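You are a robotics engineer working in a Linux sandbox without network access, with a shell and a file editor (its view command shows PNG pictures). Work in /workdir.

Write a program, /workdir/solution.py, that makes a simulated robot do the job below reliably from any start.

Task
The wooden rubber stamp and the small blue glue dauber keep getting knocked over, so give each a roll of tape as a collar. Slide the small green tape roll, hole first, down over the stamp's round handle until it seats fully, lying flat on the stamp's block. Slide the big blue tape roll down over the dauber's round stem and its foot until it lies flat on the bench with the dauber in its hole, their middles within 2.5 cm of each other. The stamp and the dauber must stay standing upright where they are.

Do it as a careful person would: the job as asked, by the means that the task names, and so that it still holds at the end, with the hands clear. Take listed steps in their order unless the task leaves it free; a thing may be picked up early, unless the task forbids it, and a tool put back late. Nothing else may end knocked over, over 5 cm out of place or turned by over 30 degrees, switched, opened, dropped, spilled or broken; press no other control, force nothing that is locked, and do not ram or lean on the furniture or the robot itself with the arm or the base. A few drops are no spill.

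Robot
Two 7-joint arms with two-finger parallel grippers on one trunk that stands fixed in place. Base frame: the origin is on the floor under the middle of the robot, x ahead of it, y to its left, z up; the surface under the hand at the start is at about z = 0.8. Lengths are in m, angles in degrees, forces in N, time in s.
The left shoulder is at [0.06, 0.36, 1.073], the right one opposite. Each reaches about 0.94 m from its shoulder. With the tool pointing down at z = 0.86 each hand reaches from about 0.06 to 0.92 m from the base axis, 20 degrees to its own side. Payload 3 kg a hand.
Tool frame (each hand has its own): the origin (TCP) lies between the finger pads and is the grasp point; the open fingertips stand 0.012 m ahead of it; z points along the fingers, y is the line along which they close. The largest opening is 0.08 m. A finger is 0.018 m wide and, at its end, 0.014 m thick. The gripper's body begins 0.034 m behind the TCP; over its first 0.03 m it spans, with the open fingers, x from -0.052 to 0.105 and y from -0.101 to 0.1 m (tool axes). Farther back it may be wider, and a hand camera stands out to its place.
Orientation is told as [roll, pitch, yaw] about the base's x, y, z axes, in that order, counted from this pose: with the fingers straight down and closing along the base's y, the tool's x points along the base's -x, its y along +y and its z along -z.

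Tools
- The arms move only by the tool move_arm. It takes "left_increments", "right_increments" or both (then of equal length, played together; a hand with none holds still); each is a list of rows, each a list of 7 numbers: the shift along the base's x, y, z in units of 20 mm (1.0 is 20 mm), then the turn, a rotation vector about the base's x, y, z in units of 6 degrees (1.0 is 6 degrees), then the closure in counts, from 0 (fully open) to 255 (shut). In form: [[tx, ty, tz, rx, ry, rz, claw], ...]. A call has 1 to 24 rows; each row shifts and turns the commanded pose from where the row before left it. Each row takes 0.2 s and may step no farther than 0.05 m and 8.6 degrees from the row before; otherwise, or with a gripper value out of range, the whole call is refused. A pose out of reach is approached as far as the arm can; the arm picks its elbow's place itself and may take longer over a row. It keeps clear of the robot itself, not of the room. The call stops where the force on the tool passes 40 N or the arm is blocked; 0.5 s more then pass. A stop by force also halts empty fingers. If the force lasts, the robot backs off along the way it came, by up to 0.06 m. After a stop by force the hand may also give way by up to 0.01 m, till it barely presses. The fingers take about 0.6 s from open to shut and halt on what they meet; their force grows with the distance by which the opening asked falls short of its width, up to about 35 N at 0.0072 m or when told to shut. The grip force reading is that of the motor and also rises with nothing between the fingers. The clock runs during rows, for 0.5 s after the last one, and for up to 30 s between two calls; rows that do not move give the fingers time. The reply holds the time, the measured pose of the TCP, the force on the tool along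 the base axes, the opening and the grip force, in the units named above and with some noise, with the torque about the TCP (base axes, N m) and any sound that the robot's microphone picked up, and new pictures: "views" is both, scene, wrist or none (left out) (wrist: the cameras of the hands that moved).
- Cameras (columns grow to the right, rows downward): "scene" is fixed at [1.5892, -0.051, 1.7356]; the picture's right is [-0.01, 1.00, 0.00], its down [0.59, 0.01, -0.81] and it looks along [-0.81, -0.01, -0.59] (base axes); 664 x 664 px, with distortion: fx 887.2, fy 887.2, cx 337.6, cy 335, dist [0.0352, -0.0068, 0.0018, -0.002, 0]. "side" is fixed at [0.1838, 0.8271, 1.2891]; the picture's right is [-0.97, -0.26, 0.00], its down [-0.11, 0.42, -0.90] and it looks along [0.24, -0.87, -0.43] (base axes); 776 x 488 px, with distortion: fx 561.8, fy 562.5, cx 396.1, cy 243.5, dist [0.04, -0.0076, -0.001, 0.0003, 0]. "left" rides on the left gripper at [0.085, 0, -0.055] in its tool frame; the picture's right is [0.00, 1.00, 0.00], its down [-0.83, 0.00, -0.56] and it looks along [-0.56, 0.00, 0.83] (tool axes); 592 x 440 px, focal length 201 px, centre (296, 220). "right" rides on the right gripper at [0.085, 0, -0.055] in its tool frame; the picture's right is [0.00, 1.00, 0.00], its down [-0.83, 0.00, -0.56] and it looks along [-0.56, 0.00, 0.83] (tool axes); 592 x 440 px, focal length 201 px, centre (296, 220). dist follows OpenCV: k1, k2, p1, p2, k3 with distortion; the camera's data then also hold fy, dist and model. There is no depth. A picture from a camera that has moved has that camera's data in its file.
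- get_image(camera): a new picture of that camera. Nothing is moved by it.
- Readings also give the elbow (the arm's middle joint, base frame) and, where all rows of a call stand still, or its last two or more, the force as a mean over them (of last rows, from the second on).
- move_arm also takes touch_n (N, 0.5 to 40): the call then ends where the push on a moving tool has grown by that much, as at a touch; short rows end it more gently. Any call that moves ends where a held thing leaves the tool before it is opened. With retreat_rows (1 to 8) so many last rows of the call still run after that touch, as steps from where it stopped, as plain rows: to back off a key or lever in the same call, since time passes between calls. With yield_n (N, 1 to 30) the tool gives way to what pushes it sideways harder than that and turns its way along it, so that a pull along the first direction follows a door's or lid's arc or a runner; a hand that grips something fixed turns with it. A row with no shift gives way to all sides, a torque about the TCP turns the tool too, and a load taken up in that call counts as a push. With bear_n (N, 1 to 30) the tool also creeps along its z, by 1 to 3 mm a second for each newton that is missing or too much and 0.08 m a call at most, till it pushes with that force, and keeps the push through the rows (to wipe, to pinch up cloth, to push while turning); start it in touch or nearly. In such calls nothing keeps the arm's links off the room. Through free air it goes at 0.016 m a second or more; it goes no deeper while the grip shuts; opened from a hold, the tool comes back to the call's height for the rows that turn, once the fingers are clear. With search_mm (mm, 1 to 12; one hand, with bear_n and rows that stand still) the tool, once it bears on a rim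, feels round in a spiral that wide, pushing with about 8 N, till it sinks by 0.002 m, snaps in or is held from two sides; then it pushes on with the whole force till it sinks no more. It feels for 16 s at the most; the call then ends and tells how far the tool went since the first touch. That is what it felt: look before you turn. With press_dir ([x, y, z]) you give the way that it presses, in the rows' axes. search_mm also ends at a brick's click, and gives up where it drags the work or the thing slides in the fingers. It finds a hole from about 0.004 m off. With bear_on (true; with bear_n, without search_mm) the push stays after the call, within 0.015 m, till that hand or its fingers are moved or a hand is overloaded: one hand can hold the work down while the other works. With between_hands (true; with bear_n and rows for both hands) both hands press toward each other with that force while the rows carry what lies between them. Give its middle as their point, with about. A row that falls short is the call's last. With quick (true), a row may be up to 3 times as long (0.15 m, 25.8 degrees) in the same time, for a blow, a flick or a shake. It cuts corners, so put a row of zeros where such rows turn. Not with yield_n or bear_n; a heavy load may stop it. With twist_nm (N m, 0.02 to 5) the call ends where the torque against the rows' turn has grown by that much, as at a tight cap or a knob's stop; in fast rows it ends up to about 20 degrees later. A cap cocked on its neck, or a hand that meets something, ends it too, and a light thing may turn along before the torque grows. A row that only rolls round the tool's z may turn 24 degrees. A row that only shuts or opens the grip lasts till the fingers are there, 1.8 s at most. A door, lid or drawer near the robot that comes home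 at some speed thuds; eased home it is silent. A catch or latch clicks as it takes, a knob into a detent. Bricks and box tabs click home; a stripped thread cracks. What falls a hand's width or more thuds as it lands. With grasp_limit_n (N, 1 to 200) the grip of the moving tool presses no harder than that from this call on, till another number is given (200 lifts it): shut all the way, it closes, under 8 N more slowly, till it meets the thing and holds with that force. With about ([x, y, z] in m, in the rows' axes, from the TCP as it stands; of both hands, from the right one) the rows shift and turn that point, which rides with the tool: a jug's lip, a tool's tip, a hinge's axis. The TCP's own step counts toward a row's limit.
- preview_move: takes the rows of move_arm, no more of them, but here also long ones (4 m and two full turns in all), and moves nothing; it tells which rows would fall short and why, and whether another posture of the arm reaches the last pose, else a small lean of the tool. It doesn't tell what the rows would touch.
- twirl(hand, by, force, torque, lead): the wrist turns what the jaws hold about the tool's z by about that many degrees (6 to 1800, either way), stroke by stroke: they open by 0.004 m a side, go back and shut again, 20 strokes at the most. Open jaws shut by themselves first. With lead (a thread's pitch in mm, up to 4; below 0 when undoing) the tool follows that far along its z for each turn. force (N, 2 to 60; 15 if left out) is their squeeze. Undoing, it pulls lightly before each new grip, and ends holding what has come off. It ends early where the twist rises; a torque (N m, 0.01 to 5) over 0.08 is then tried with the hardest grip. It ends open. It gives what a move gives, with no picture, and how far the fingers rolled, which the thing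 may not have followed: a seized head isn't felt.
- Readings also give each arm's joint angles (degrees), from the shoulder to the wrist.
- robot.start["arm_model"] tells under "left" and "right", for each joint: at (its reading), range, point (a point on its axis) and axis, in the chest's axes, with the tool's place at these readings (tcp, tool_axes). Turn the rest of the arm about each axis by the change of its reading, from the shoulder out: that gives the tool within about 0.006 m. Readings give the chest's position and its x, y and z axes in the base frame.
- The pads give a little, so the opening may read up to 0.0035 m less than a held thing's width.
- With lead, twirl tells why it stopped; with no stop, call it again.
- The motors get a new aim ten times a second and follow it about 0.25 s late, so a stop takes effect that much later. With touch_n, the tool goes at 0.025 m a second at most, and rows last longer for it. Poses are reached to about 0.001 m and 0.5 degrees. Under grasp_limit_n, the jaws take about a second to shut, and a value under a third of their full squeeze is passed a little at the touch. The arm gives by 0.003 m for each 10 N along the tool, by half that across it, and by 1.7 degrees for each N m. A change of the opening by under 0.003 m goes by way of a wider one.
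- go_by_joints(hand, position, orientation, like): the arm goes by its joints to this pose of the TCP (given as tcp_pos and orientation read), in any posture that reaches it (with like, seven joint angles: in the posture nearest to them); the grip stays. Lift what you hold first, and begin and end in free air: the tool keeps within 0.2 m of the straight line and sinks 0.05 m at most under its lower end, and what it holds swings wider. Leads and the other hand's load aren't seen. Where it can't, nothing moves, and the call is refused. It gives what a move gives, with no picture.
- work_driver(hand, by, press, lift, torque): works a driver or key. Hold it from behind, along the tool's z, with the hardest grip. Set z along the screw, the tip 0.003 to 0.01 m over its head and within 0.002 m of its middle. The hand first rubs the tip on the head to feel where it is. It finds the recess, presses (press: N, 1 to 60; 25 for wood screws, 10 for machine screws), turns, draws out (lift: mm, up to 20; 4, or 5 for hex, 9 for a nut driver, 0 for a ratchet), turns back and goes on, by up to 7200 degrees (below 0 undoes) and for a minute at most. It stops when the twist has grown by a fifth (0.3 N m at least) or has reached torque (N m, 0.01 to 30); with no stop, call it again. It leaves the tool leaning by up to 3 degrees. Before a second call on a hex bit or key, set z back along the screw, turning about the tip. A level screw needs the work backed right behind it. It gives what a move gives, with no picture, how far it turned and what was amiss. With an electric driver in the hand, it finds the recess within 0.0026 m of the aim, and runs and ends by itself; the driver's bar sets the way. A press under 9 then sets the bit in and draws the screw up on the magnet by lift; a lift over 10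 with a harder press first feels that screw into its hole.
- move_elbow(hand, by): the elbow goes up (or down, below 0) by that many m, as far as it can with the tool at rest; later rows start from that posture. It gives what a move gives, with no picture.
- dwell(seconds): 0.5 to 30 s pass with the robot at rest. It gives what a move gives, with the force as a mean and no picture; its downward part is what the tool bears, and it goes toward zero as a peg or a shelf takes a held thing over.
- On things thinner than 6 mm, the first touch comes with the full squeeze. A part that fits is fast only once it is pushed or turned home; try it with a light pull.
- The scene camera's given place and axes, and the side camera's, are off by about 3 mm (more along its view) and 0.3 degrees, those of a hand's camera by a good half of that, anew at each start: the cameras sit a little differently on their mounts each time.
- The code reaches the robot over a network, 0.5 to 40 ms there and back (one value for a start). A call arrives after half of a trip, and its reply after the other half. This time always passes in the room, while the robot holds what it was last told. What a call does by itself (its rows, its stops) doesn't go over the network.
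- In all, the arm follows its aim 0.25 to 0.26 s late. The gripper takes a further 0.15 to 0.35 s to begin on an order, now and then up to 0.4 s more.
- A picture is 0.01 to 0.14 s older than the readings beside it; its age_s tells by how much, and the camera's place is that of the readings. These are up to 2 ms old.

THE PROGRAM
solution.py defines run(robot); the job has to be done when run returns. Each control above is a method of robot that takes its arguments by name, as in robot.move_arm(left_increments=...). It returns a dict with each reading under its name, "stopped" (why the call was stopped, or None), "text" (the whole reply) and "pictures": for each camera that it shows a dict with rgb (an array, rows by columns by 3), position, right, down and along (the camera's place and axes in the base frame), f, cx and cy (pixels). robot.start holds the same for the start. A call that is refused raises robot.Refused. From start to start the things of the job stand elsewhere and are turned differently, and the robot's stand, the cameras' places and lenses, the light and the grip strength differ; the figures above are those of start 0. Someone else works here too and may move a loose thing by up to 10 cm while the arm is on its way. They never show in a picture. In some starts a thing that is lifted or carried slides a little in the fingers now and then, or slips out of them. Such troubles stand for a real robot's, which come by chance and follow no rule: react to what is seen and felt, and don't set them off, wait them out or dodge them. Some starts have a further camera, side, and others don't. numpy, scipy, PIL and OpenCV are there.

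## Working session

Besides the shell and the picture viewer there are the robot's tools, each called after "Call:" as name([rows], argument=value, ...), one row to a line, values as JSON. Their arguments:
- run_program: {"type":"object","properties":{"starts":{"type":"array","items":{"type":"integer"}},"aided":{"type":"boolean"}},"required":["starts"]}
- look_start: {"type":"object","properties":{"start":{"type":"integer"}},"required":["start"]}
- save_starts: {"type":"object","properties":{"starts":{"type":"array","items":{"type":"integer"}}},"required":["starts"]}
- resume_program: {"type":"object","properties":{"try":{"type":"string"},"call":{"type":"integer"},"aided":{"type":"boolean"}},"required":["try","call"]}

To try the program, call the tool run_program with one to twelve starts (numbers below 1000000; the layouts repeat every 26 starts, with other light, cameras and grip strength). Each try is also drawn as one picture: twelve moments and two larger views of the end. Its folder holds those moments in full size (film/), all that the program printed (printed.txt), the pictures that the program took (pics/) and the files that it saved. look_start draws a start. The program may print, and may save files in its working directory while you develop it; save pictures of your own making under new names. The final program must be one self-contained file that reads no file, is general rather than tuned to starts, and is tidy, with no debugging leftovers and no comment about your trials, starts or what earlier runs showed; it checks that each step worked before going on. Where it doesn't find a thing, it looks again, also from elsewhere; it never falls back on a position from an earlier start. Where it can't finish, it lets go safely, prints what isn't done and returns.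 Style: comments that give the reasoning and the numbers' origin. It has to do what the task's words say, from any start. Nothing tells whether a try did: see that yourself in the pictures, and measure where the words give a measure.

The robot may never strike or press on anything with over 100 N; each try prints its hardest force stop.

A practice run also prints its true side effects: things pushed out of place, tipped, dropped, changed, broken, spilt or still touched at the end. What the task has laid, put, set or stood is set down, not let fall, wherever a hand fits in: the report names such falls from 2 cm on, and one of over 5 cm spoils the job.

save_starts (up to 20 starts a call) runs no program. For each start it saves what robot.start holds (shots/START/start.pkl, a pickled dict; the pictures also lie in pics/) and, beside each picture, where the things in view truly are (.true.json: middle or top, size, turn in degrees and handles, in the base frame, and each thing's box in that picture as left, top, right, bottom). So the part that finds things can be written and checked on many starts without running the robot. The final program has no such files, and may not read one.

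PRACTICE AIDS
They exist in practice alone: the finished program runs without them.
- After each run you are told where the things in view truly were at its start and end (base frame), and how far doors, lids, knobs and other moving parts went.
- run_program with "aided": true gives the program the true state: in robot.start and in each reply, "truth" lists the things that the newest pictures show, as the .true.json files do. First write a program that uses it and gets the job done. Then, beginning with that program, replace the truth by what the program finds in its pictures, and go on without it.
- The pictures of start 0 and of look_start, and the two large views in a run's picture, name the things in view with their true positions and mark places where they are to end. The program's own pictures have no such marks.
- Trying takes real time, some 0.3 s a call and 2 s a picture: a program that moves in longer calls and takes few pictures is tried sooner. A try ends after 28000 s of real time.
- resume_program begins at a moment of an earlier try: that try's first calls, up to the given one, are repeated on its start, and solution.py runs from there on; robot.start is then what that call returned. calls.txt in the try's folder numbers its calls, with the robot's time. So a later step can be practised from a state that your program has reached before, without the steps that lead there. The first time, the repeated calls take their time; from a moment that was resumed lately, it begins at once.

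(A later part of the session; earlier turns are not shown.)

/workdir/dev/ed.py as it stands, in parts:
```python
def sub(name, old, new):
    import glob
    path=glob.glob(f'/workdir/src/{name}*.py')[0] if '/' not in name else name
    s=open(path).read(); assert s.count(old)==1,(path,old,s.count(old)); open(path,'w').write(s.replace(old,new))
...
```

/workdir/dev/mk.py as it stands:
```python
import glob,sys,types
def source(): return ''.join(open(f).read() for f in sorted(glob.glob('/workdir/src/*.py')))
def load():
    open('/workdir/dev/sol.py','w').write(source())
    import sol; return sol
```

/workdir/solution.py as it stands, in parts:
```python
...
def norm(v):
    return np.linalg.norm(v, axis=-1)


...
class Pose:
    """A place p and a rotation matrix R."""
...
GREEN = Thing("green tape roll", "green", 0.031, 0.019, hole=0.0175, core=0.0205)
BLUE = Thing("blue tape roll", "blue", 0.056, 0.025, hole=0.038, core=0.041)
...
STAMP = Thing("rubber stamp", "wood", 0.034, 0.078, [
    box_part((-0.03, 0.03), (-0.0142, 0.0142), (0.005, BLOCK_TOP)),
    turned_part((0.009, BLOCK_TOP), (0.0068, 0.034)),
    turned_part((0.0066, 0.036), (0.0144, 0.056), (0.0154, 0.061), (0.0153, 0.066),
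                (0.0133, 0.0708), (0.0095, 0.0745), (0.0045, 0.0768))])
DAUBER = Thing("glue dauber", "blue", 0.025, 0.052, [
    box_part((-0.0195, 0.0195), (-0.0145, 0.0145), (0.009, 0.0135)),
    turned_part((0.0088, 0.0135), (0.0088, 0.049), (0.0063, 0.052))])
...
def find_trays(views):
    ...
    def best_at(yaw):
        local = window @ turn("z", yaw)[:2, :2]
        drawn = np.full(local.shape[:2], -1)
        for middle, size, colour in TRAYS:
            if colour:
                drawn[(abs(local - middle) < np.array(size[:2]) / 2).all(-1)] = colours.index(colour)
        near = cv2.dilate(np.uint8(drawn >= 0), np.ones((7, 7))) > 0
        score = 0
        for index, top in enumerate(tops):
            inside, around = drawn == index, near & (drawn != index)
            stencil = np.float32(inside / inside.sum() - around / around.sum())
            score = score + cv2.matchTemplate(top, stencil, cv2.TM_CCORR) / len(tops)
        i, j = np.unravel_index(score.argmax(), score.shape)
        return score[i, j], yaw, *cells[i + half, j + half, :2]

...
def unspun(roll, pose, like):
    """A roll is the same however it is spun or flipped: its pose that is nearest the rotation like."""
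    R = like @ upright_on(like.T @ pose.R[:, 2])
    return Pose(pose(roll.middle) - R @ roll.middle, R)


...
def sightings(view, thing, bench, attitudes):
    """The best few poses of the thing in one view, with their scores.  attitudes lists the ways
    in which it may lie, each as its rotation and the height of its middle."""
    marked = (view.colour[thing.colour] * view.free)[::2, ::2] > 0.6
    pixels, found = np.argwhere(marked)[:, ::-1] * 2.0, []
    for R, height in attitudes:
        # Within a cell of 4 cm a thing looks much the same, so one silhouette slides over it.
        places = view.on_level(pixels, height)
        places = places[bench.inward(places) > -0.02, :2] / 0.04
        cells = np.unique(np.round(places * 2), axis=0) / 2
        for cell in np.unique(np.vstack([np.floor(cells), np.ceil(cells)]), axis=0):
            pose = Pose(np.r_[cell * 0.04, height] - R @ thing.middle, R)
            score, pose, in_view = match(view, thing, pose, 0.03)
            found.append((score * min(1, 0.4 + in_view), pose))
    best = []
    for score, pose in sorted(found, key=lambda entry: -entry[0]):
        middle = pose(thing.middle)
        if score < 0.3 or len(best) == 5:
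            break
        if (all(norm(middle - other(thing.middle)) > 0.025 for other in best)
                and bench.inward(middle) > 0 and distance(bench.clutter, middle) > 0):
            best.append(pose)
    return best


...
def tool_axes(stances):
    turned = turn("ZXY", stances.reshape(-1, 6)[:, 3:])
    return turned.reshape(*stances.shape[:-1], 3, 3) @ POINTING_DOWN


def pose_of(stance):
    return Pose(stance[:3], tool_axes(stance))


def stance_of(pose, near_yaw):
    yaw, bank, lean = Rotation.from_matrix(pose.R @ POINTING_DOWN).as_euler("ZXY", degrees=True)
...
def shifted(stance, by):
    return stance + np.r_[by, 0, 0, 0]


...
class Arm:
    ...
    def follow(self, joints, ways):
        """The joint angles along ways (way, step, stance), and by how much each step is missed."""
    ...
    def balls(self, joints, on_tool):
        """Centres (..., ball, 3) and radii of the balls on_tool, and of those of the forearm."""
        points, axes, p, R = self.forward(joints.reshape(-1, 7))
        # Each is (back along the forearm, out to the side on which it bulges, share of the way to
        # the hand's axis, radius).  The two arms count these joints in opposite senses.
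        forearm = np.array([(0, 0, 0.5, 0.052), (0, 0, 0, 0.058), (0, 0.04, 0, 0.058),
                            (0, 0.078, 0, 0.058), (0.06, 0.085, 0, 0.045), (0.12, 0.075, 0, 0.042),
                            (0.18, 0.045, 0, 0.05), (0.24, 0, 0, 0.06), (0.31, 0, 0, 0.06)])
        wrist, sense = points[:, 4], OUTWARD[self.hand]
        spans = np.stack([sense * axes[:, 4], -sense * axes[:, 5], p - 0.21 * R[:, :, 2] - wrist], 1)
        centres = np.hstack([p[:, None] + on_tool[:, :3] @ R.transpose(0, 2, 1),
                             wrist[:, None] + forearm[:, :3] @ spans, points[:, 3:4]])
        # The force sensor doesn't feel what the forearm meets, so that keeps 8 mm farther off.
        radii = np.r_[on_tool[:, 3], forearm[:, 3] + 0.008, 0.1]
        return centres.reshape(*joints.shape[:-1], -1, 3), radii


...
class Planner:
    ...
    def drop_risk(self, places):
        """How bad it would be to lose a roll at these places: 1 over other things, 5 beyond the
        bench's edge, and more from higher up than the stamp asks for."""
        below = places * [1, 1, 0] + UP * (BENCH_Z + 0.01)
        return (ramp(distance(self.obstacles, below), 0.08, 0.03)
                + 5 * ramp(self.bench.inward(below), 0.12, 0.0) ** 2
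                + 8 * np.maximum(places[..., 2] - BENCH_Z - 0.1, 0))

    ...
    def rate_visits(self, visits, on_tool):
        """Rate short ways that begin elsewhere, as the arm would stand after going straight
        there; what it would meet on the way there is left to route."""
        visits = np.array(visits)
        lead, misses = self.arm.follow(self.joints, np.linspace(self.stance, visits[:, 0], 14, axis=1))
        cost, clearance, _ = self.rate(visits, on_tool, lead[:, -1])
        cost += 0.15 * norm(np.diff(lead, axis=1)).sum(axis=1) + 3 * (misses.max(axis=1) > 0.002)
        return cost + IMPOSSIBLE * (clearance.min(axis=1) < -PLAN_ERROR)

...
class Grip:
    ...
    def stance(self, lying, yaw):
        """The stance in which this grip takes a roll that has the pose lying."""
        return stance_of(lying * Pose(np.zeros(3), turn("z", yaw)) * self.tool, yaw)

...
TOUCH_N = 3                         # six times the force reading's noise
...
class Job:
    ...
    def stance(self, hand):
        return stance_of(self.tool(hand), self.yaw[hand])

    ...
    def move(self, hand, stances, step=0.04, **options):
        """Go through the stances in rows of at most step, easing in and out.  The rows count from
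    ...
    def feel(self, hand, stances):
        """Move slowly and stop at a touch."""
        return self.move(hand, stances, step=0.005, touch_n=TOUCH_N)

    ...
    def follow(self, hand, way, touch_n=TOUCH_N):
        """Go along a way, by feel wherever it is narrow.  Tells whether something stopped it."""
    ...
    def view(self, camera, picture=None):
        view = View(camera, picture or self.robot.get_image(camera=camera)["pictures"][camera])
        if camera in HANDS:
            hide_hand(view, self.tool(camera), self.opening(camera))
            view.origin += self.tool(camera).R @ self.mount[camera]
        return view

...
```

```bash
cd /workdir && cat src/e_job.py
```

```text
# ---------------------------------------------------------------------------------------------
# The job
# ---------------------------------------------------------------------------------------------

TOUCH_N = 3                         # six times the force reading's noise
SURE = {GREEN: 0.4, BLUE: 0.4, STAMP: 0.55, DAUBER: 0.55}      # least score; see confirm
CLEARLY = 0.7
# Where the hand doesn't fit in all the way, a roll has to slide the last bit by itself.  These
# are the gaps that are considered, with their costs; at 32 mm it is just past the stamp's knob.
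GAP_COSTS = {0.0: 0, 0.015: 4, 0.024: 9, 0.032: 12}
ATTEMPTS = 12


class Job:
    """The robot, what it knows of the bench, and the steps of the work."""

    def __init__(self, robot):
        self.robot, self.reading = robot, robot.start
        self.arms = {hand: Arm(hand, robot.start) for hand in HANDS}
        self.yaw = dict.fromkeys(HANDS, 0.0)                    # last asked for, not wrapped
        self.claw = dict.fromkeys(HANDS, 0)
        self.mount = {hand: np.zeros(3) for hand in HANDS}      # each camera's error, tool frame
        self.came_from = {}                                     # a lowered hand's height before
        self.snags = {hand: [] for hand in HANDS}               # see Planner
        self.bench = None
        self.where = {}                                         # each thing's pose, as last seen
        self.missing = set(SURE)                                # things to be looked for anew
        self.home = {}                                          # a peg's place before a roll fell
        self.pair = ()                                          # the roll and peg being worked on
        self.grip = self.held = None                            # while a roll is in a hand

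    # ----- moving

    def tool(self, hand):
        return Pose(self.reading[f"{hand}_tcp_pos"],
                    turn("xyz", self.reading[f"{hand}_orientation"]) @ POINTING_DOWN)

    def stance(self, hand):
        return stance_of(self.tool(hand), self.yaw[hand])

    def joints(self, hand):
        return np.radians(self.reading[f"{hand}_joint angles"])

    def opening(self, hand):
        return self.reading[f"{hand}_opening"]

    def laden(self, hand):
        return self.grip is not None and self.grip.hand == hand

    def load(self):
        """The pose of the roll that is being carried."""
        return self.tool(self.grip.hand) * self.held

    def body(self, hand):
        balls = hand_balls(hand, self.opening(hand))
        if self.laden(hand):
            balls = np.vstack([balls, roll_balls(self.grip.roll, self.held)])
        return balls

    def planner(self, hand, without=(), other_arm=True):
        obstacles = [rod(arm.shoulder - 0.4 * UP, arm.shoulder + 0.09 * UP, 0.11)
                     for arm in self.arms.values()]
        for thing, pose in self.where.items():
            if thing in without or self.grip and thing is self.grip.roll:
                continue
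            # The other pair gets a wide berth: it would topple before a touch is felt.
            obstacles += solids_of(thing, pose, 0.0 if thing in self.pair else 0.008)
        if other_arm:
            other = other_than(hand)
            points = self.arms[other].forward(self.joints(other)[None])[0][0]
            obstacles += [rod(a, b, 0.11) for a, b in (
                points[[0, 3]], points[[3, 4]], self.tool(other)([0.015 * UP, -0.27 * UP]))]
        return Planner(self.arms[hand], self.stance(hand), self.joints(hand), self.bench, obstacles,
                       self.snags[hand])

    def send(self, hand, rows, **options):
        """Play rows of shifts and turns.  Tells whether the hand or the arm met something."""
        for first in range(0, len(rows), 24):
            batch = [[*map(float, row), self.claw[hand]] for row in rows[first:first + 24]]
            try:
                self.reading = self.robot.move_arm(**{f"{hand}_increments": batch}, **options)
            except self.robot.Refused as refusal:
                raise Setback(f"a move was refused ({refusal})") from None
            if self.reading["stopped"] or "leant on" in self.reading["text"]:
                return True
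        return False

    def move(self, hand, stances, step=0.04, **options):
        """Go through the stances in rows of at most step, easing in and out.  The rows count from
        the measured pose, so each move also takes out the error that the last one left."""
        way = np.vstack([self.stance(hand), stances])
        legs = np.diff(way, axis=0)
        along = np.r_[0, np.cumsum(np.maximum(norm(legs[:, :3]) / step,
                                              abs(legs[:, 3:]).sum(axis=1) / min(8, 400 * step)))]
        s = np.linspace(0, 1, int(1.4 * along[-1]) + 2)
        s -= 0.4 * np.sin(2 * np.pi * s) / (2 * np.pi)
        way = np.stack([np.interp(s * along[-1], along, column) for column in way.T], -1)
        axes = tool_axes(way)
        turns = Rotation.from_matrix(axes[1:] @ axes[:-1].transpose(0, 2, 1))
        rows = np.hstack([np.diff(way[:, :3], axis=0) / 0.02, turns.as_rotvec(degrees=True) / 6])
        stopped = self.send(hand, rows, **options)
        self.yaw[hand] = way[np.argmin(norm(way[:, :3] - self.tool(hand).p)) if stopped else -1, 3]
        self.feel_hold(in_doubt=stopped)
        return stopped

    def feel(self, hand, stances):
        """Move slowly and stop at a touch."""
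        return self.move(hand, stances, step=0.005, touch_n=TOUCH_N)

    def set_jaws(self, hand, opening):
        self.claw[hand] = round(255 * (1 - opening / WIDE_OPEN))
        self.send(hand, np.zeros((3, 6)))

    def feel_hold(self, in_doubt):
        """Notice a roll that has slipped out, by the fingers having shut further; in doubt they get
        the time to.  They are then opened at once, since they may have shut on the peg."""
        grip = self.grip
        if grip and in_doubt:
            self.reading = self.robot.dwell(seconds=0.5)
        if grip and self.opening(grip.hand) < 0.7 * grip.width:
            roll, peg = self.pair
            self.where[roll] = Pose([*self.load().p[:2], BENCH_Z])
            self.missing.add(roll)
            # The big roll is heavy enough to take the dauber along, if it falls on it.
            if peg is DAUBER:
                self.missing.add(peg)
                self.home.setdefault(peg, self.where[peg].p)
            self.grip = None
            self.set_jaws(grip.hand, grip.loose)
            raise Setback(f"the {roll.name} has slipped out of the fingers")

    def lower(self, hand, stance):
        """Go down to a stance by feel; rise undoes it."""
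        self.came_from.setdefault(hand, self.tool(hand).p[2])
        return self.feel(hand, [stance])

    def follow(self, hand, way, touch_n=TOUCH_N):
        """Go along a way, by feel wherever it is narrow.  Tells whether something stopped it."""
        narrow = self.planner(hand).rate(way[None], self.body(hand))[1][0] < 0.015
        for slow, legs in itertools.groupby(range(1, len(way)), lambda i: any(narrow[i - 1:i + 1])):
            pace = {"step": 0.005, "touch_n": touch_n} if slow else {}
            if self.move(hand, way[list(legs)], **pace):
                self.snags[hand].append(self.stance(hand))
                return True
        return False

    def rise(self, hand):
        """Take a lowered hand straight up again, the one way that is known to be clear.  The
        higher limit for a touch allows for the weight of a roll that is being lifted."""
        if hand in self.came_from:
            low = self.stance(hand)
            high = shifted(low, (self.came_from[hand] - low[2]) * UP)
            stopped = self.follow(hand, np.linspace(low, high, 9), 2 * TOUCH_N)
            del self.came_from[hand]
            if stopped:
                raise Setback(f"the {hand} hand met something on its way up")

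    def travel(self, hand, goal):
        """Go to a stance by a planned way.  If the hand is stopped, it backs off along that way."""
        self.rise(hand)
        held = self.held if self.laden(hand) else None
        way, cost = self.planner(hand).route(goal, self.body(hand), held)
        if cost >= IMPOSSIBLE:
            self.snags[hand].append(goal)
            raise Setback(f"the {hand} hand finds no clear way")
        if self.follow(hand, way):
            reached = np.argmin(norm(way[:, :3] - self.tool(hand).p))
            self.feel(hand, way[max(reached - 1, 0)::-1][:5])
            raise Setback(f"the {hand} hand was stopped on its way")
        if norm(self.tool(hand).p - goal[:3]) > 0.015:
            self.snags[hand].append(goal)
            raise Setback(f"the {hand} hand fell short of its aim")

    def best_stance(self, hand, options):
        """Of (cost, stance) pairs the cheapest, once the room and reach there are counted in."""
        extra, stances = map(np.array, zip(*options))
        costs = extra + self.planner(hand, other_arm=False).rate_visits(
            np.stack([stances, stances], axis=1), self.body(hand))
        return costs.min(), stances[np.argmin(costs)]

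    def park(self, hand):
        """Take a hand out to its own side, clear of the bench and of the other arm's work."""
        yaw = 65 * OUTWARD[hand]
        goal = np.r_[self.arms[hand].shoulder + 0.33 * heading(yaw) + 0.03 * UP, yaw, 0, 0]
        if norm(self.tool(hand).p - goal[:3]) > 0.02:
            self.travel(hand, goal)

    # ----- looking

    def view(self, camera, picture=None):
        view = View(camera, picture or self.robot.get_image(camera=camera)["pictures"][camera])
        if camera in HANDS:
            hide_hand(view, self.tool(camera), self.opening(camera))
            view.origin += self.tool(camera).R @ self.mount[camera]
        return view

    def views(self):
        return [self.view(camera) for camera in self.robot.start["pictures"]]

    def survey(self):
        """Find the bench, and whichever things show.  If the arms hide too much of the bench, they
        draw back and up, through air that they already fill, and it is looked for again."""
        views = [self.view(*entry) for entry in self.robot.start["pictures"].items()]
        for _ in range(3):
            trays, score = find_trays(views)
            if score > 0.22:                        # they score 0.3 to 0.5 in plain view
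                plan, score = find_plan(views, trays)
                if score > 0.8:                     # most of the hose, in one view at least
                    break
            for hand, arm in self.arms.items():
                back = (arm.shoulder - self.tool(hand).p) * [0.2, 0.2, 0] + 0.04 * UP
                self.feel(hand, [shifted(self.stance(hand), back)])
            views = self.views()
        else:
            raise Setback("the bench is not to be made out")
        self.bench = Bench(plan, trays)
        for thing in SURE:
            self.spot(thing, views, standing(thing))

    def spot(self, thing, views, attitudes, doubt=0.0):
        """Search the views for a thing; tells whether it shows."""
        pose, score = find(views, thing, self.bench, attitudes, self.where.get(thing))
        if score < SURE[thing] + doubt:
            return False
        self.where[thing] = pose
        self.missing.discard(thing)
        return True

    def look_at(self, place):
        """Bring a hand's camera over a place, with the place in the middle of its picture and the
        fingers higher than the pegs.  Tells which hand it is, or None if none gets there."""
        def options(hand):
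            for yaw, lean, far in itertools.product(self.arms[hand].yaws(place, 30), (0, 20, 45),
                                                    (0.24, 0.3, 0.38)):
                stance = np.r_[place, yaw, 0, lean]
                aim = np.array([0.085, 0, -0.055]) + far * np.array([-0.56, 0, 0.83])
                yield 20 * far, shifted(stance, -tool_axes(stance) @ aim)

        cost, stance, hand = cheapest((*self.best_stance(hand, options(hand)), hand)
                                      for hand in HANDS)
        if cost >= IMPOSSIBLE:
            return None
        self.park(other_than(hand))
        self.travel(hand, stance)
        return hand

    def locate(self, thing):
        """Look for a thing with all cameras, and from one place after another until it shows."""
        places = [self.bench.plan([x, y, 0]) for x in (-0.28, 0.03)
                  for y in (0.15, 0.45, 0.75, -0.1)]
        if thing in self.where:
            last = np.r_[self.where[thing].p[:2], BENCH_Z]
            places = [last] + sorted(places, key=lambda place: norm(place - last))
        for hand in HANDS:
            self.rise(hand)
        for place in [None] + places:
            if place is not None:
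                self.put_down()
                if not self.look_at(place):
                    continue
            views = self.views()
            if thing is DAUBER:                     # which has the colour of its roll
                lies = self.load() if self.grip else self.where[BLUE]
                views = [view.past(BLUE, lies) for view in views]
            # Among the many ways for a roll to lie fallen, one fits a tray's rim fairly well.
            if (self.spot(thing, views, standing(thing))
                    or thing.hole and self.spot(thing, views, tumbled(thing), doubt=0.2)):
                return True
        return False

    def measure(self, thing, view):
        """Take a thing's exact pose from a close view; gives how far it is from where it was."""
        before = self.where[thing]
        pose, score = confirm(view, thing, before, 0.015)
        # A thing in deep shadow scores less; that does if it only bears out what is known.
        if score > (CLEARLY if norm(pose.p - before.p) > 0.003 else SURE[thing]):
            self.where[thing] = pose
        elif not self.spot(thing, [view], standing(thing) + [(before.R, before(thing.middle)[2])]):
            self.missing.add(thing)
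            raise Setback(f"the {thing.name} is not where it was seen")
        return norm(self.where[thing](thing.middle) - before(thing.middle))

    def measure_neighbours(self, roll, view):
        """Take better poses of the other things that a close view happens to show well."""
        for thing, before in self.where.items():
            if thing is not roll and norm(before.p - view.origin) < 0.3:
                pose, score = confirm(view, thing, before, 0.015)
                if score > CLEARLY:
                    self.where[thing] = pose

    def measure_lying(self, roll, view):
        """Like measure, for a roll under the hand.  If it lies flat on the bench, it also shows by
        how much the hand's camera errs in height.  The error sideways cancels, as the same camera
        measures the held roll and the peg."""
        before, moved = self.where[roll], self.measure(roll, view)
        pose = self.where[roll] = unspun(roll, self.where[roll], before.R)
        error = UP * (BENCH_Z - pose.p[2])
        if pose.tilt < 3 and norm(error) < 0.009:
            self.mount[view.camera] += error @ self.tool(view.camera).R
            self.where[roll] = Pose(pose.p + error)
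        return moved

    def see_hold(self):
        """Measure how the roll now sits in the fingers.  Gives the view past the roll."""
        hand, roll = self.grip.hand, self.grip.roll
        view = self.view(hand)
        pose, score = confirm(view, roll, self.load(), 0.015)
        if score < SURE[roll]:
            self.feel_hold(in_doubt=True)
            self.put_down()
            raise Setback(f"the {roll.name} no longer sat in the fingers as it was taken")
        self.held = self.tool(hand).inverse() * pose
        return view.past(roll, pose)

    # ----- choosing

    def best_collar_way(self, grip, held, peg, yaws):
        """The cost, the yaw and the gap with which the grip best brings its roll onto the peg."""
        planner = self.planner(grip.hand, [grip.roll, peg], other_arm=False)
        lookout = self.where[peg].p + (grip.roll.radius + PAST_ROLL) * heading(yaws)
        risk, best = planner.drop_risk(lookout), (np.inf, None, None)
        for gap, extra in GAP_COSTS.items():
            if extra < best[0]:
                gap = max(gap, grip.early)
                ways = [collar_way(grip.roll, held, peg, self.where[peg], yaw, gap) for yaw in yaws]
                costs = extra + risk + planner.rate_visits(ways, hand_balls(grip.hand, grip.loose))
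                best = cheapest([best, (costs.min(), yaws[np.argmin(costs)], gap)])
        return best

    def pick_costs(self, grip, yaws):
        return self.planner(grip.hand, [grip.roll], other_arm=False).rate_visits(
            [grip.pick_way(self.where[grip.roll], yaw) for yaw in yaws],
            hand_balls(grip.hand, grip.opening))

    def choose_grip(self, roll, peg):
        """The hand, grip and yaw with the most room, both at the roll and later at the peg.  A grip
        that has no room at the peg still serves to bring the roll to a freer place."""
        options = []
        grips = [grip for hand in HANDS for grip in grips_for(roll, hand, self.where[roll].tilt)]
        for grip in sorted(grips, key=lambda grip: grip.cost):
            if options and grip.cost > cheapest(options)[0]:
                break
            arm = self.arms[grip.hand]
            yaws = arm.yaws(self.where[roll].p, 15)
            costs = self.pick_costs(grip, yaws)
            if costs.min() >= IMPOSSIBLE:
                continue
            later = grip.cost
            if later < IMPOSSIBLE:
                over_peg = arm.yaws(self.where[peg].p, 5)
                later += self.best_collar_way(grip, grip.held, peg, over_peg)[0]
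            options.append((costs.min() + min(later, IMPOSSIBLE),
                            grip, yaws[np.argmin(costs)], costs.min()))
        if not options:
            self.missing.add(roll)
            self.look_at(self.where[roll].p)        # a closer view may tell otherwise
            raise Setback(f"no hand has room to take the {roll.name}")
        return cheapest(options)[1:]

    # ----- the steps

    def pick(self, roll, peg):
        self.where[roll] = unspun(roll, self.where[roll], np.eye(3))
        grip, yaw, cost = self.choose_grip(roll, peg)
        hand = grip.hand
        self.park(other_than(hand))
        self.rise(hand)
        self.set_jaws(hand, grip.opening)
        self.travel(hand, grip.pick_way(self.where[roll], yaw)[0])
        view = self.view(hand)
        moved = self.measure_lying(roll, view)
        if moved > 0.02:
            raise Setback(f"the {roll.name} lies {1000 * moved:.0f} mm from where it was seen")
        self.measure_neighbours(roll, view)
        if self.pick_costs(grip, [yaw])[0] > cost + 3:
            raise Setback(f"there is less room at the {roll.name} than it seemed from afar")
        # Down in two stages, the first of which ends with the fingertips just above the roll;
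        # after each, the roll has to be where it was.
        for height in (0.025, 0.0):
            touched = self.lower(hand, shifted(grip.stance(self.where[roll], yaw), height * UP))
            if self.measure_lying(roll, self.view(hand)) > 0.004:
                raise Setback(f"the {roll.name} has moved under the hand")
            if touched and norm(self.tool(hand).p - grip.stance(self.where[roll], yaw)[:3]) > 0.004:
                self.snags[hand].append(self.stance(hand))
                raise Setback(f"the hand met something on its way down to the {roll.name}")
        self.set_jaws(hand, 0)
        width = self.opening(hand)
        if abs(width - grip.width) > 0.007:
            self.set_jaws(hand, grip.opening)
            raise Setback(f"the fingers shut to {1000 * width:.0f} mm, not on the {roll.name}")
        self.grip, self.held = grip, self.tool(hand).inverse() * self.where[roll]
        self.rise(hand)

    def put_on(self, peg):
        grip, hand, roll = self.grip, self.grip.hand, self.grip.roll

        def plan(yaws):
            cost, yaw, gap = self.best_collar_way(grip, self.held, peg, yaws)
            if cost >= IMPOSSIBLE:
                self.put_down()
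                raise Setback(f"this grip leaves the hand no room over the {peg.name}")
            return yaw, gap

        def way_to(height):
            return collar_way(roll, self.held, peg, self.where[peg], yaw, height)

        self.rise(hand)
        self.see_hold()
        yaw, gap = plan(self.arms[hand].yaws(self.where[peg].p, 3))
        self.travel(hand, self.best_stance(hand, lookouts(roll, way_to(gap)[0]))[1])
        view = self.see_hold()
        moved = self.measure(peg, view)
        if moved > 0.02:
            raise Setback(f"the {peg.name} stands {1000 * moved:.0f} mm from where it was seen")
        if grip.bite(self.held) < 0.004:
            self.put_down()
            raise Setback(f"the {roll.name} had slid to the fingertips and was laid down")
        self.measure_neighbours(roll, view)
        yaw, gap = plan(yaw + np.arange(-10, 11, 2))
        self.travel(hand, way_to(gap)[0])
        # The knob leaves 2 mm all round in the green roll's hole, which is also what the arm may
        # miss a long move by.  So the roll goes over the peg's top in short moves, each aimed anew
        # from a picture, and after that down to 4 mm past its seat, to be stopped by the touch.
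        top = peg.height - seat_of(peg)
        for height in (top + 0.005, top - 0.003, top - 0.01, gap or -0.004):
            if height >= top - 0.01 and glimpse(self.see_hold(), peg, self.where[peg]) < 0.5:
                raise Setback(f"the {peg.name} does not show under the roll")
            if self.lower(hand, way_to(height)[-1]):
                break
        left = self.load().p[2] - BENCH_Z - seat_of(peg)
        # A hand that is stopped early tries another way down first.  Only after two such stops may
        # the roll slide on by itself from as high as the knob.
        if left > (max(gap + 0.008, 0.018) if len(self.snags[hand]) < 2 else 0.042):
            self.snags[hand].append(self.stance(hand))
            raise Setback(f"the {roll.name} stopped {1000 * left:.0f} mm above its seat")
        if peg in self.home:
            self.slide_home(peg)
        self.let_go(BENCH_Z + seat_of(peg))

    def slide_home(self, peg):
        """If the dauber has been taken along, push it back with the roll around its foot, too low
        to tip it.  The foot has 17 mm of play in the hole, so the roll overshoots by that much."""
        hand, stands = self.grip.hand, self.where[peg]
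        back = (self.home[peg] - stands.p) * [1, 1, 0]
        if norm(back) > 0.015:                      # more than two cameras may differ by
            low = shifted(self.stance(hand), 0.002 * UP)
            beyond = shifted(low, back * (1 + 0.017 / norm(back)))
            if self.feel(hand, [low, beyond, shifted(low, back)]):
                self.missing.add(peg)
            self.where[peg] = Pose(stands.p + back, stands.R)
        del self.home[peg]

    def let_go(self, level):
        """Release the roll, which then lies at this level, and leave straight upward."""
        self.where[self.grip.roll] = Pose([*self.load().p[:2], level])
        grip, self.grip = self.grip, None
        self.set_jaws(grip.hand, grip.loose)
        self.rise(grip.hand)

    def put_down(self):
        """If a roll is in a hand, lay it on bare bench, as near as can be to where it was taken."""
        if not self.grip:
            return
        hand, roll = self.grip.hand, self.grip.roll
        planner = self.planner(hand)
        grid = itertools.product(*[np.arange(*span, 0.04) for span in BENCH_TOP[:2]], [0])
        places = self.bench.plan(list(grid))
        room = np.minimum(distance(planner.obstacles, places), self.bench.inward(places))
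        appeal = 4 * np.minimum(room - roll.radius, 0.06) - norm(places - self.where[roll].p)
        lows = [(extra, carrying(held, place, yaw)) for place in places[np.argsort(-appeal)[:8]]
                for yaw in self.arms[hand].yaws(place, 30)
                for held, extra in ((self.held, 0), (self.grip.held * self.grip.rest, 10))]
        ways = [np.linspace(shifted(low, 0.08 * UP), low, 6) for _, low in lows]
        costs = planner.rate_visits(ways, hand_balls(hand, self.grip.loose))
        way = ways[np.argmin(costs + [extra for extra, _ in lows])]
        self.travel(hand, way[0])
        self.lower(hand, shifted(way[-1], -0.004 * UP))
        self.let_go(BENCH_Z)

    def is_collared(self, roll, peg):
        """Whether a close view shows the roll flat on its seat with the peg upright in its hole.
        If the hand that is already there doesn't see that, it looks once more from elsewhere."""
        place = self.where[peg].p
        if norm((self.where[roll].p - place)[:2]) > roll.radius:
            return False
        near = [hand for hand in HANDS if norm(self.tool(hand).p - place) < 0.14]
        for hand in near + [None]:
            view = self.view(hand or self.look_at(place) or "scene")
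            peg_score, stands, _ = match(view, peg, self.where[peg], 0.012)
            lies, score = confirm(view.past(peg, stands), roll, self.where[roll], 0.015)
            if score >= SURE[roll]:
                self.where[roll] = lies
                # Caught on the dauber's foot, the blue roll would tilt by 8 degrees; tipped off the
                # stamp's block, the green one by 35 (its tilt is seen to about 8 from above).
                if (peg_score > 0.35 and norm((lies.p - stands.p)[:2]) < min(0.022, roll.hole)
                        and lies.tilt < (5 if roll is BLUE else 17)
                        and abs(lies.p[2] - BENCH_Z - seat_of(peg)) < 0.012):
                    return True
        if score < SURE[roll]:
            self.missing.add(roll)
            raise Setback(f"the {roll.name} is not where it was laid")
        return False

    def is_undisturbed(self, thing, views):
        return any(match(view, thing, self.where[thing], 0.008)[0] > 0.35 for view in views)

    def collar(self, roll, peg):
        """Work at one collar till it is seen to be on; tells whether it is."""
        self.pair, self.snags = (roll, peg), {hand: [] for hand in HANDS}
        for _ in range(ATTEMPTS):
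            try:
                for thing in self.pair:
                    if thing in self.missing and not self.locate(thing):
                        print(f"The {thing.name} is not to be found, or not upright.")
                        return False
                if not self.grip:
                    # A blue roll that has fallen is put on by hand again even if it landed well.
                    # The green one isn't: drawn back over the knob, it might tip the stamp.
                    if peg not in self.home and self.is_collared(roll, peg):
                        return True
                    self.pick(roll, peg)
                if self.grip.cost < IMPOSSIBLE:
                    self.put_on(peg)
                else:
                    self.put_down()
            except Setback as setback:
                print(f"Setback: {setback}.")
        self.insist(self.put_down)
        return False

    def insist(self, step, *arguments):
        """Try a step up to three times; tells whether it worked."""
        for _ in range(3):
            try:
                step(*arguments)
                return True
            except Setback as setback:
                print(f"Setback: {setback}.")
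        return False

    def clear_hands(self):
        for hand in HANDS:
            self.insist(self.park, hand)


def run(robot):
    job = Job(robot)
    done = dict.fromkeys([(GREEN, STAMP), (BLUE, DAUBER)], False)
    if job.insist(job.survey):
        for pair in done:
            done[pair] = not job.grip and job.collar(*pair)
        job.clear_hands()
        # With the hands clear, both collars must still show; else they get a close look.
        views = job.views()
        for pair in done:
            if done[pair] and not all(job.is_undisturbed(thing, views) for thing in pair):
                done[pair] = not job.grip and job.collar(*pair)
        job.clear_hands()
    for (roll, peg), worked in done.items():
        print(f"{'Done' if worked else 'NOT DONE'}: the {roll.name} around the {peg.name}.")
```

```bash
cd /workdir && ls runs | wc -l && cat runs/*/printed.txt | grep -i setback | sed -E 's/[0-9]+ mm/N mm/' | sed -E 's/^.*Setback/Setback/' | sort | uniq -c | sort -rn; echo; cat dev/build.py; cat dev/ev.sh; echo; awk 'length>100 {print FILENAME": "FNR": "length}' src/*.py; python3 -m pyflakes --version
```

```text
76
     61 Setback: the blue tape roll has slipped out of the fingers.
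     44 Setback: the green tape roll has slipped out of the fingers.
     21 Setback: no hand has room to take the green tape roll.
     18 Setback: the green tape roll is not where it was seen.
     15 Setback: the green tape roll has moved under the hand.
     13 Setback: this grip leaves the hand no room over the rubber stamp.
     11 Setback: there is less room at the green tape roll than it seemed from afar.
      8 Setback: the hand met something on its way down to the blue tape roll.
      5 Setback: the blue tape roll has moved under the hand.
      3 Setback: the blue tape roll lies N mm from where it was seen.
      2 Setback: the green tape roll lies N mm from where it was seen.
      2 Setback: the green tape roll had slid to the fingertips and was laid down.
      2 Setback: the glue dauber does not show under the roll.
      2 Setback: the blue tape roll is not where it was seen.
      1 Setback: the hand met something on its way down to the green tape roll.
      1 Setback: the green tape roll lies 9 cm from where it was seen.
      1 Setback: the green tape roll is no longer in the fingers.
      1 Setback: the glue dauber is not where it was seen.
      1 Setback: the blue tape roll had slid to the fingertips and was laid down.

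from mk import *
s=source()
if 'final' not in sys.argv:
    s+=open('/workdir/dev/wrap.py').read()
    for f in sys.argv[1:]: s+=open(f).read()
open('/workdir/solution.py','w').write(s); compile(s,'solution.py','exec'); print(len(source().splitlines()),'lines')
#!/bin/bash
# one line of notable events per run
for d in runs/$1*; do r=${d#runs/}; echo "$r: $(grep -o 'Grip([a-z]*,[-0-9]*' $d/log.txt | sed 's/Grip(\(.\)[a-z]*,/\1/' | tr '\n' ' ') touches $(grep -c 'True err' $d/log.txt) looks $(grep -c ' look_at' $d/log.txt) minconf $(grep '\.confirm' $d/log.txt | sed 's/.*,\([-0-9.e]*\))$/\1/' | sort -g | head -3 | tr '\n' ' ') glimpse $(grep '\.glimpse' $d/log.txt | awk '{print $NF}' | sort -g | head -1) $(grep '!!' $d/log.txt | grep -v 'held thing' | cut -c1-200)"; done

src/c_bench.py: 72: 101
src/c_bench.py: 132: 103
src/d_arm.py: 115: 101
src/d_arm.py: 168: 103
python3.13: No module named pyflakes
```

```bash
cd /workdir && ls runs | head -80 | tr '\n' ' '; echo; ls runs/$(ls runs | tail -1); grep -l -i -E "stamp is not where|dauber is not where|stands .* mm from" runs/*/printed.txt
```

```text
003_start2 007_start31 007_start5 007_start57 007_start83 008_start1 008_start4 009_start0 009_start22 010_start0 010_start18 010_start20 010_start22 010_start3 010_start7 011_start11 011_start18 011_start20 011_start23 012_start18 013_start10 013_start12 013_start13 013_start14 013_start15 013_start16 013_start17 013_start21 013_start44 013_start6 013_start8 013_start9 014_start104 014_start106 014_start108 014_start109 014_start115 014_start122 014_start124 014_start126 014_start127 014_start19 014_start24 014_start25 015_start0 015_start11 015_start17 015_start18 015_start20 015_start21 015_start23 015_start9 016_start1 016_start10 016_start14 016_start15 016_start23 016_start3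 016_start4 016_start7 017_start10 017_start14 017_start3 017_start4 018_start10 018_start4 019_start13 019_start2 019_start23 019_start5 019_start7 020_start10 020_start13 020_start23 020_start4 020_start7 
calls.txt
film
film.png
log.txt
pics
pics.pkl
printed.txt
solution.py
runs/015_start9/printed.txt
```

```bash
cd /workdir && cp -r src src_v3 && cd dev && cat ed.py && python3 - <<'EOF'
from ed import *
sub('c','''            if colour:
                drawn[(abs(local - middle) < np.array(size[:2]) / 2).all(-1)] = colours.index(colour)
''','''            if colour:
                drawn[(2 * abs(local - middle) < size[:2]).all(-1)] = colours.index(colour)
''')
sub('c','''    """A roll is the same however it is spun or flipped: its pose that is nearest the rotation like."""''',
'''    """A roll is the same however it is spun or flipped.  Of its equal poses, this is the one that
    is nearest to the rotation like."""''')
sub('c','''    """The best few poses of the thing in one view, with their scores.  attitudes lists the ways
    in which it may lie, each as its rotation and the height of its middle."""''',
'''    """The best few poses of the thing in one view.  attitudes lists the ways in which it may lie,
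    each as its rotation and the height of its middle."""''')
sub('d','''        spans = np.stack([sense * axes[:, 4], -sense * axes[:, 5], p - 0.21 * R[:, :, 2] - wrist], 1)
''','''        to_hand = p - 0.21 * R[:, :, 2] - wrist
        spans = np.stack([sense * axes[:, 4], -sense * axes[:, 5], to_hand], axis=1)
''')
sub('d','''        lead, misses = self.arm.follow(self.joints, np.linspace(self.stance, visits[:, 0], 14, axis=1))
''','''        straight = np.linspace(self.stance, visits[:, 0], 14, axis=1)
        lead, misses = self.arm.follow(self.joints, straight)
''')
sub('d','''        """How bad it would be to lose a roll at these places: 1 over other things, 5 beyond the
        bench's edge, and more from higher up than the stamp asks for."""''',
'''        """How bad it would be to lose a roll at these places: 1 over other things, 5 at the bench's
        edge, and more from above the 10 cm that it takes to clear the stamp."""''')
sub('e','''SURE = {GREEN: 0.4, BLUE: 0.4, STAMP: 0.55, DAUBER: 0.55}      # least score; see confirm
CLEARLY = 0.7
''','''# Scores of confirm: the least at which a thing counts as seen (the pegs' small outlines are more
# easily mistaken), and that of a thing in plain view.
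SURE = {GREEN: 0.4, BLUE: 0.4, STAMP: 0.55, DAUBER: 0.55}
CLEARLY = 0.7
''')
sub('e','''ATTEMPTS = 12
''','''ATTEMPTS = 12                       # for each collar: a slip or a moved roll costs up to three
''')
sub('e','''    def feel(self, hand, stances):
        """Move slowly and stop at a touch."""
        return self.move(hand, stances, step=0.005, touch_n=TOUCH_N)
''','''    def feel(self, hand, stances, touch_n=TOUCH_N):
        """Move slowly and stop at a touch."""
        return self.move(hand, stances, step=0.005, touch_n=touch_n)
''')
sub('e','''            pace = {"step": 0.005, "touch_n": touch_n} if slow else {}
            if self.move(hand, way[list(legs)], **pace):
''','''            part = way[list(legs)]
            if self.feel(hand, part, touch_n) if slow else self.move(hand, part):
''')
sub('e','''            if self.feel(hand, [low, beyond, shifted(low, back)]):''','''            if self.feel(hand, [low, beyond, shifted(low, back)], 2 * TOUCH_N):''')
sub('e','''            # The big roll is heavy enough to take the dauber along, if it falls on it.
            if peg is DAUBER:
''','''            # The big roll is heavy enough to take the dauber along, if it falls on it or close by.
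            if peg is DAUBER and norm(self.where[roll].p - self.where[peg].p) < 3 * roll.radius:
''')
sub('e','''print(f"The {thing.name} is not to be found, or not upright.")''','''print(f"The {thing.name} is not to be found"
                              f"{' on the bench' if thing is roll else ' standing upright'}.")''')
EOF
cd /workdir && python3 dev/build.py final && awk 'length>100 {print FILENAME": "FNR": "length}' solution.py; python3 - <<'EOF'
import ast,re,collections
s=open('/workdir/solution.py').read(); t=ast.parse(s)
loads=collections.Counter()
for n in ast.walk(t):
    if isinstance(n,ast.Name) and isinstance(n.ctx,ast.Load): loads[n.id]+=1
    if isinstance(n,ast.Attribute) and isinstance(n.ctx,ast.Load): loads[n.attr]+=1
for n in ast.walk(t):
    if isinstance(n,(ast.FunctionDef,ast.ClassDef)) and not loads[n.name] and not n.name.startswith('__'): print('unused def',n.name)
    if isinstance(n,ast.Attribute) and isinstance(n.ctx,ast.Store) and not loads[n.attr]: print('unused attr',n.attr)
for n in t.body:
    if isinstance(n,ast.Assign):
        for x in n.targets:
            if isinstance(x,ast.Name) and not loads[x.id]: print('unused const',x.id)
for f in ast.walk(t):
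    if isinstance(f,ast.FunctionDef):
        L={n.id for n in ast.walk(f) if isinstance(n,ast.Name) and isinstance(n.ctx,ast.Load)}
        S={n.id for n in ast.walk(f) if isinstance(n,ast.Name) and isinstance(n.ctx,ast.Store)}|{a.arg for a in f.args.args}
        u=[x for x in S-L if x not in('_','self')]
        if u: print(f.name,u)
print(re.findall(r'(?i).*\b(?:trial|start \d|debug|run \d|earlier|practice|truth|open\().*',s))
EOF
```

```text
def sub(name, old, new):
    import glob
    path=glob.glob(f'/workdir/src/{name}*.py')[0] if '/' not in name else name
    s=open(path).read(); assert s.count(old)==1,(path,old,s.count(old)); open(path,'w').write(s.replace(old,new))
def between(name, a, b, new):
    import glob
    path=glob.glob(f'/workdir/src/{name}*.py')[0]
    s=open(path).read(); assert s.count(a)==1,(a,s.count(a)); i=s.index(a); j=s.index(b,i) if b else len(s)
    open(path,'w').write(s[:i]+new+s[j:])
1466 lines
unused def pose_of
unused def run
['# the blue parts box, a size, and the colour seen from above; later entries lie in earlier ones.', '        trials = [plan * Pose([i * step, j * step, 0], turn("z", k * step * 150))', '            points = np.array([trial(points) for trial in trials])', '        plan = trials[int(np.argmax(score))]', '        improved by random trials.  A held roll is kept low and over bare bench if that is cheap."""', '        trials = np.zeros((25, 4, 6))', '        trials[:, 1:3, 2] = list(itertools.product((0, 0.04, 0.1, 0.2, 0.35), repeat=2))', '            ways = weights @ (ends + trials)', '            trials = trials[best] + scales * spread * random.standard_normal((40, 4, 6))']
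```

```bash
cd /workdir/dev && grep -l pose_of *.py; python3 - <<'EOF'
from ed import *
sub('d','''def pose_of(stance):
    return Pose(stance[:3], tool_axes(stance))


''','')
EOF
cd /workdir && python3 dev/build.py final && tail -22 solution.py && md5sum solution.py
```

```text
sol.py
x22.py
z7.py
1462 lines
        return False

    def clear_hands(self):
        for hand in HANDS:
            self.insist(self.park, hand)


def run(robot):
    job = Job(robot)
    done = dict.fromkeys([(GREEN, STAMP), (BLUE, DAUBER)], False)
    if job.insist(job.survey):
        for pair in done:
            done[pair] = not job.grip and job.collar(*pair)
        job.clear_hands()
        # With the hands clear, both collars must still show; else they get a close look.
        views = job.views()
        for pair in done:
            if done[pair] and not all(job.is_undisturbed(thing, views) for thing in pair):
                done[pair] = not job.grip and job.collar(*pair)
        job.clear_hands()
    for (roll, peg), worked in done.items():
        print(f"{'Done' if worked else 'NOT DONE'}: the {roll.name} around the {peg.name}.")
832cba251614ac596bdb735ee496928b  solution.py
```

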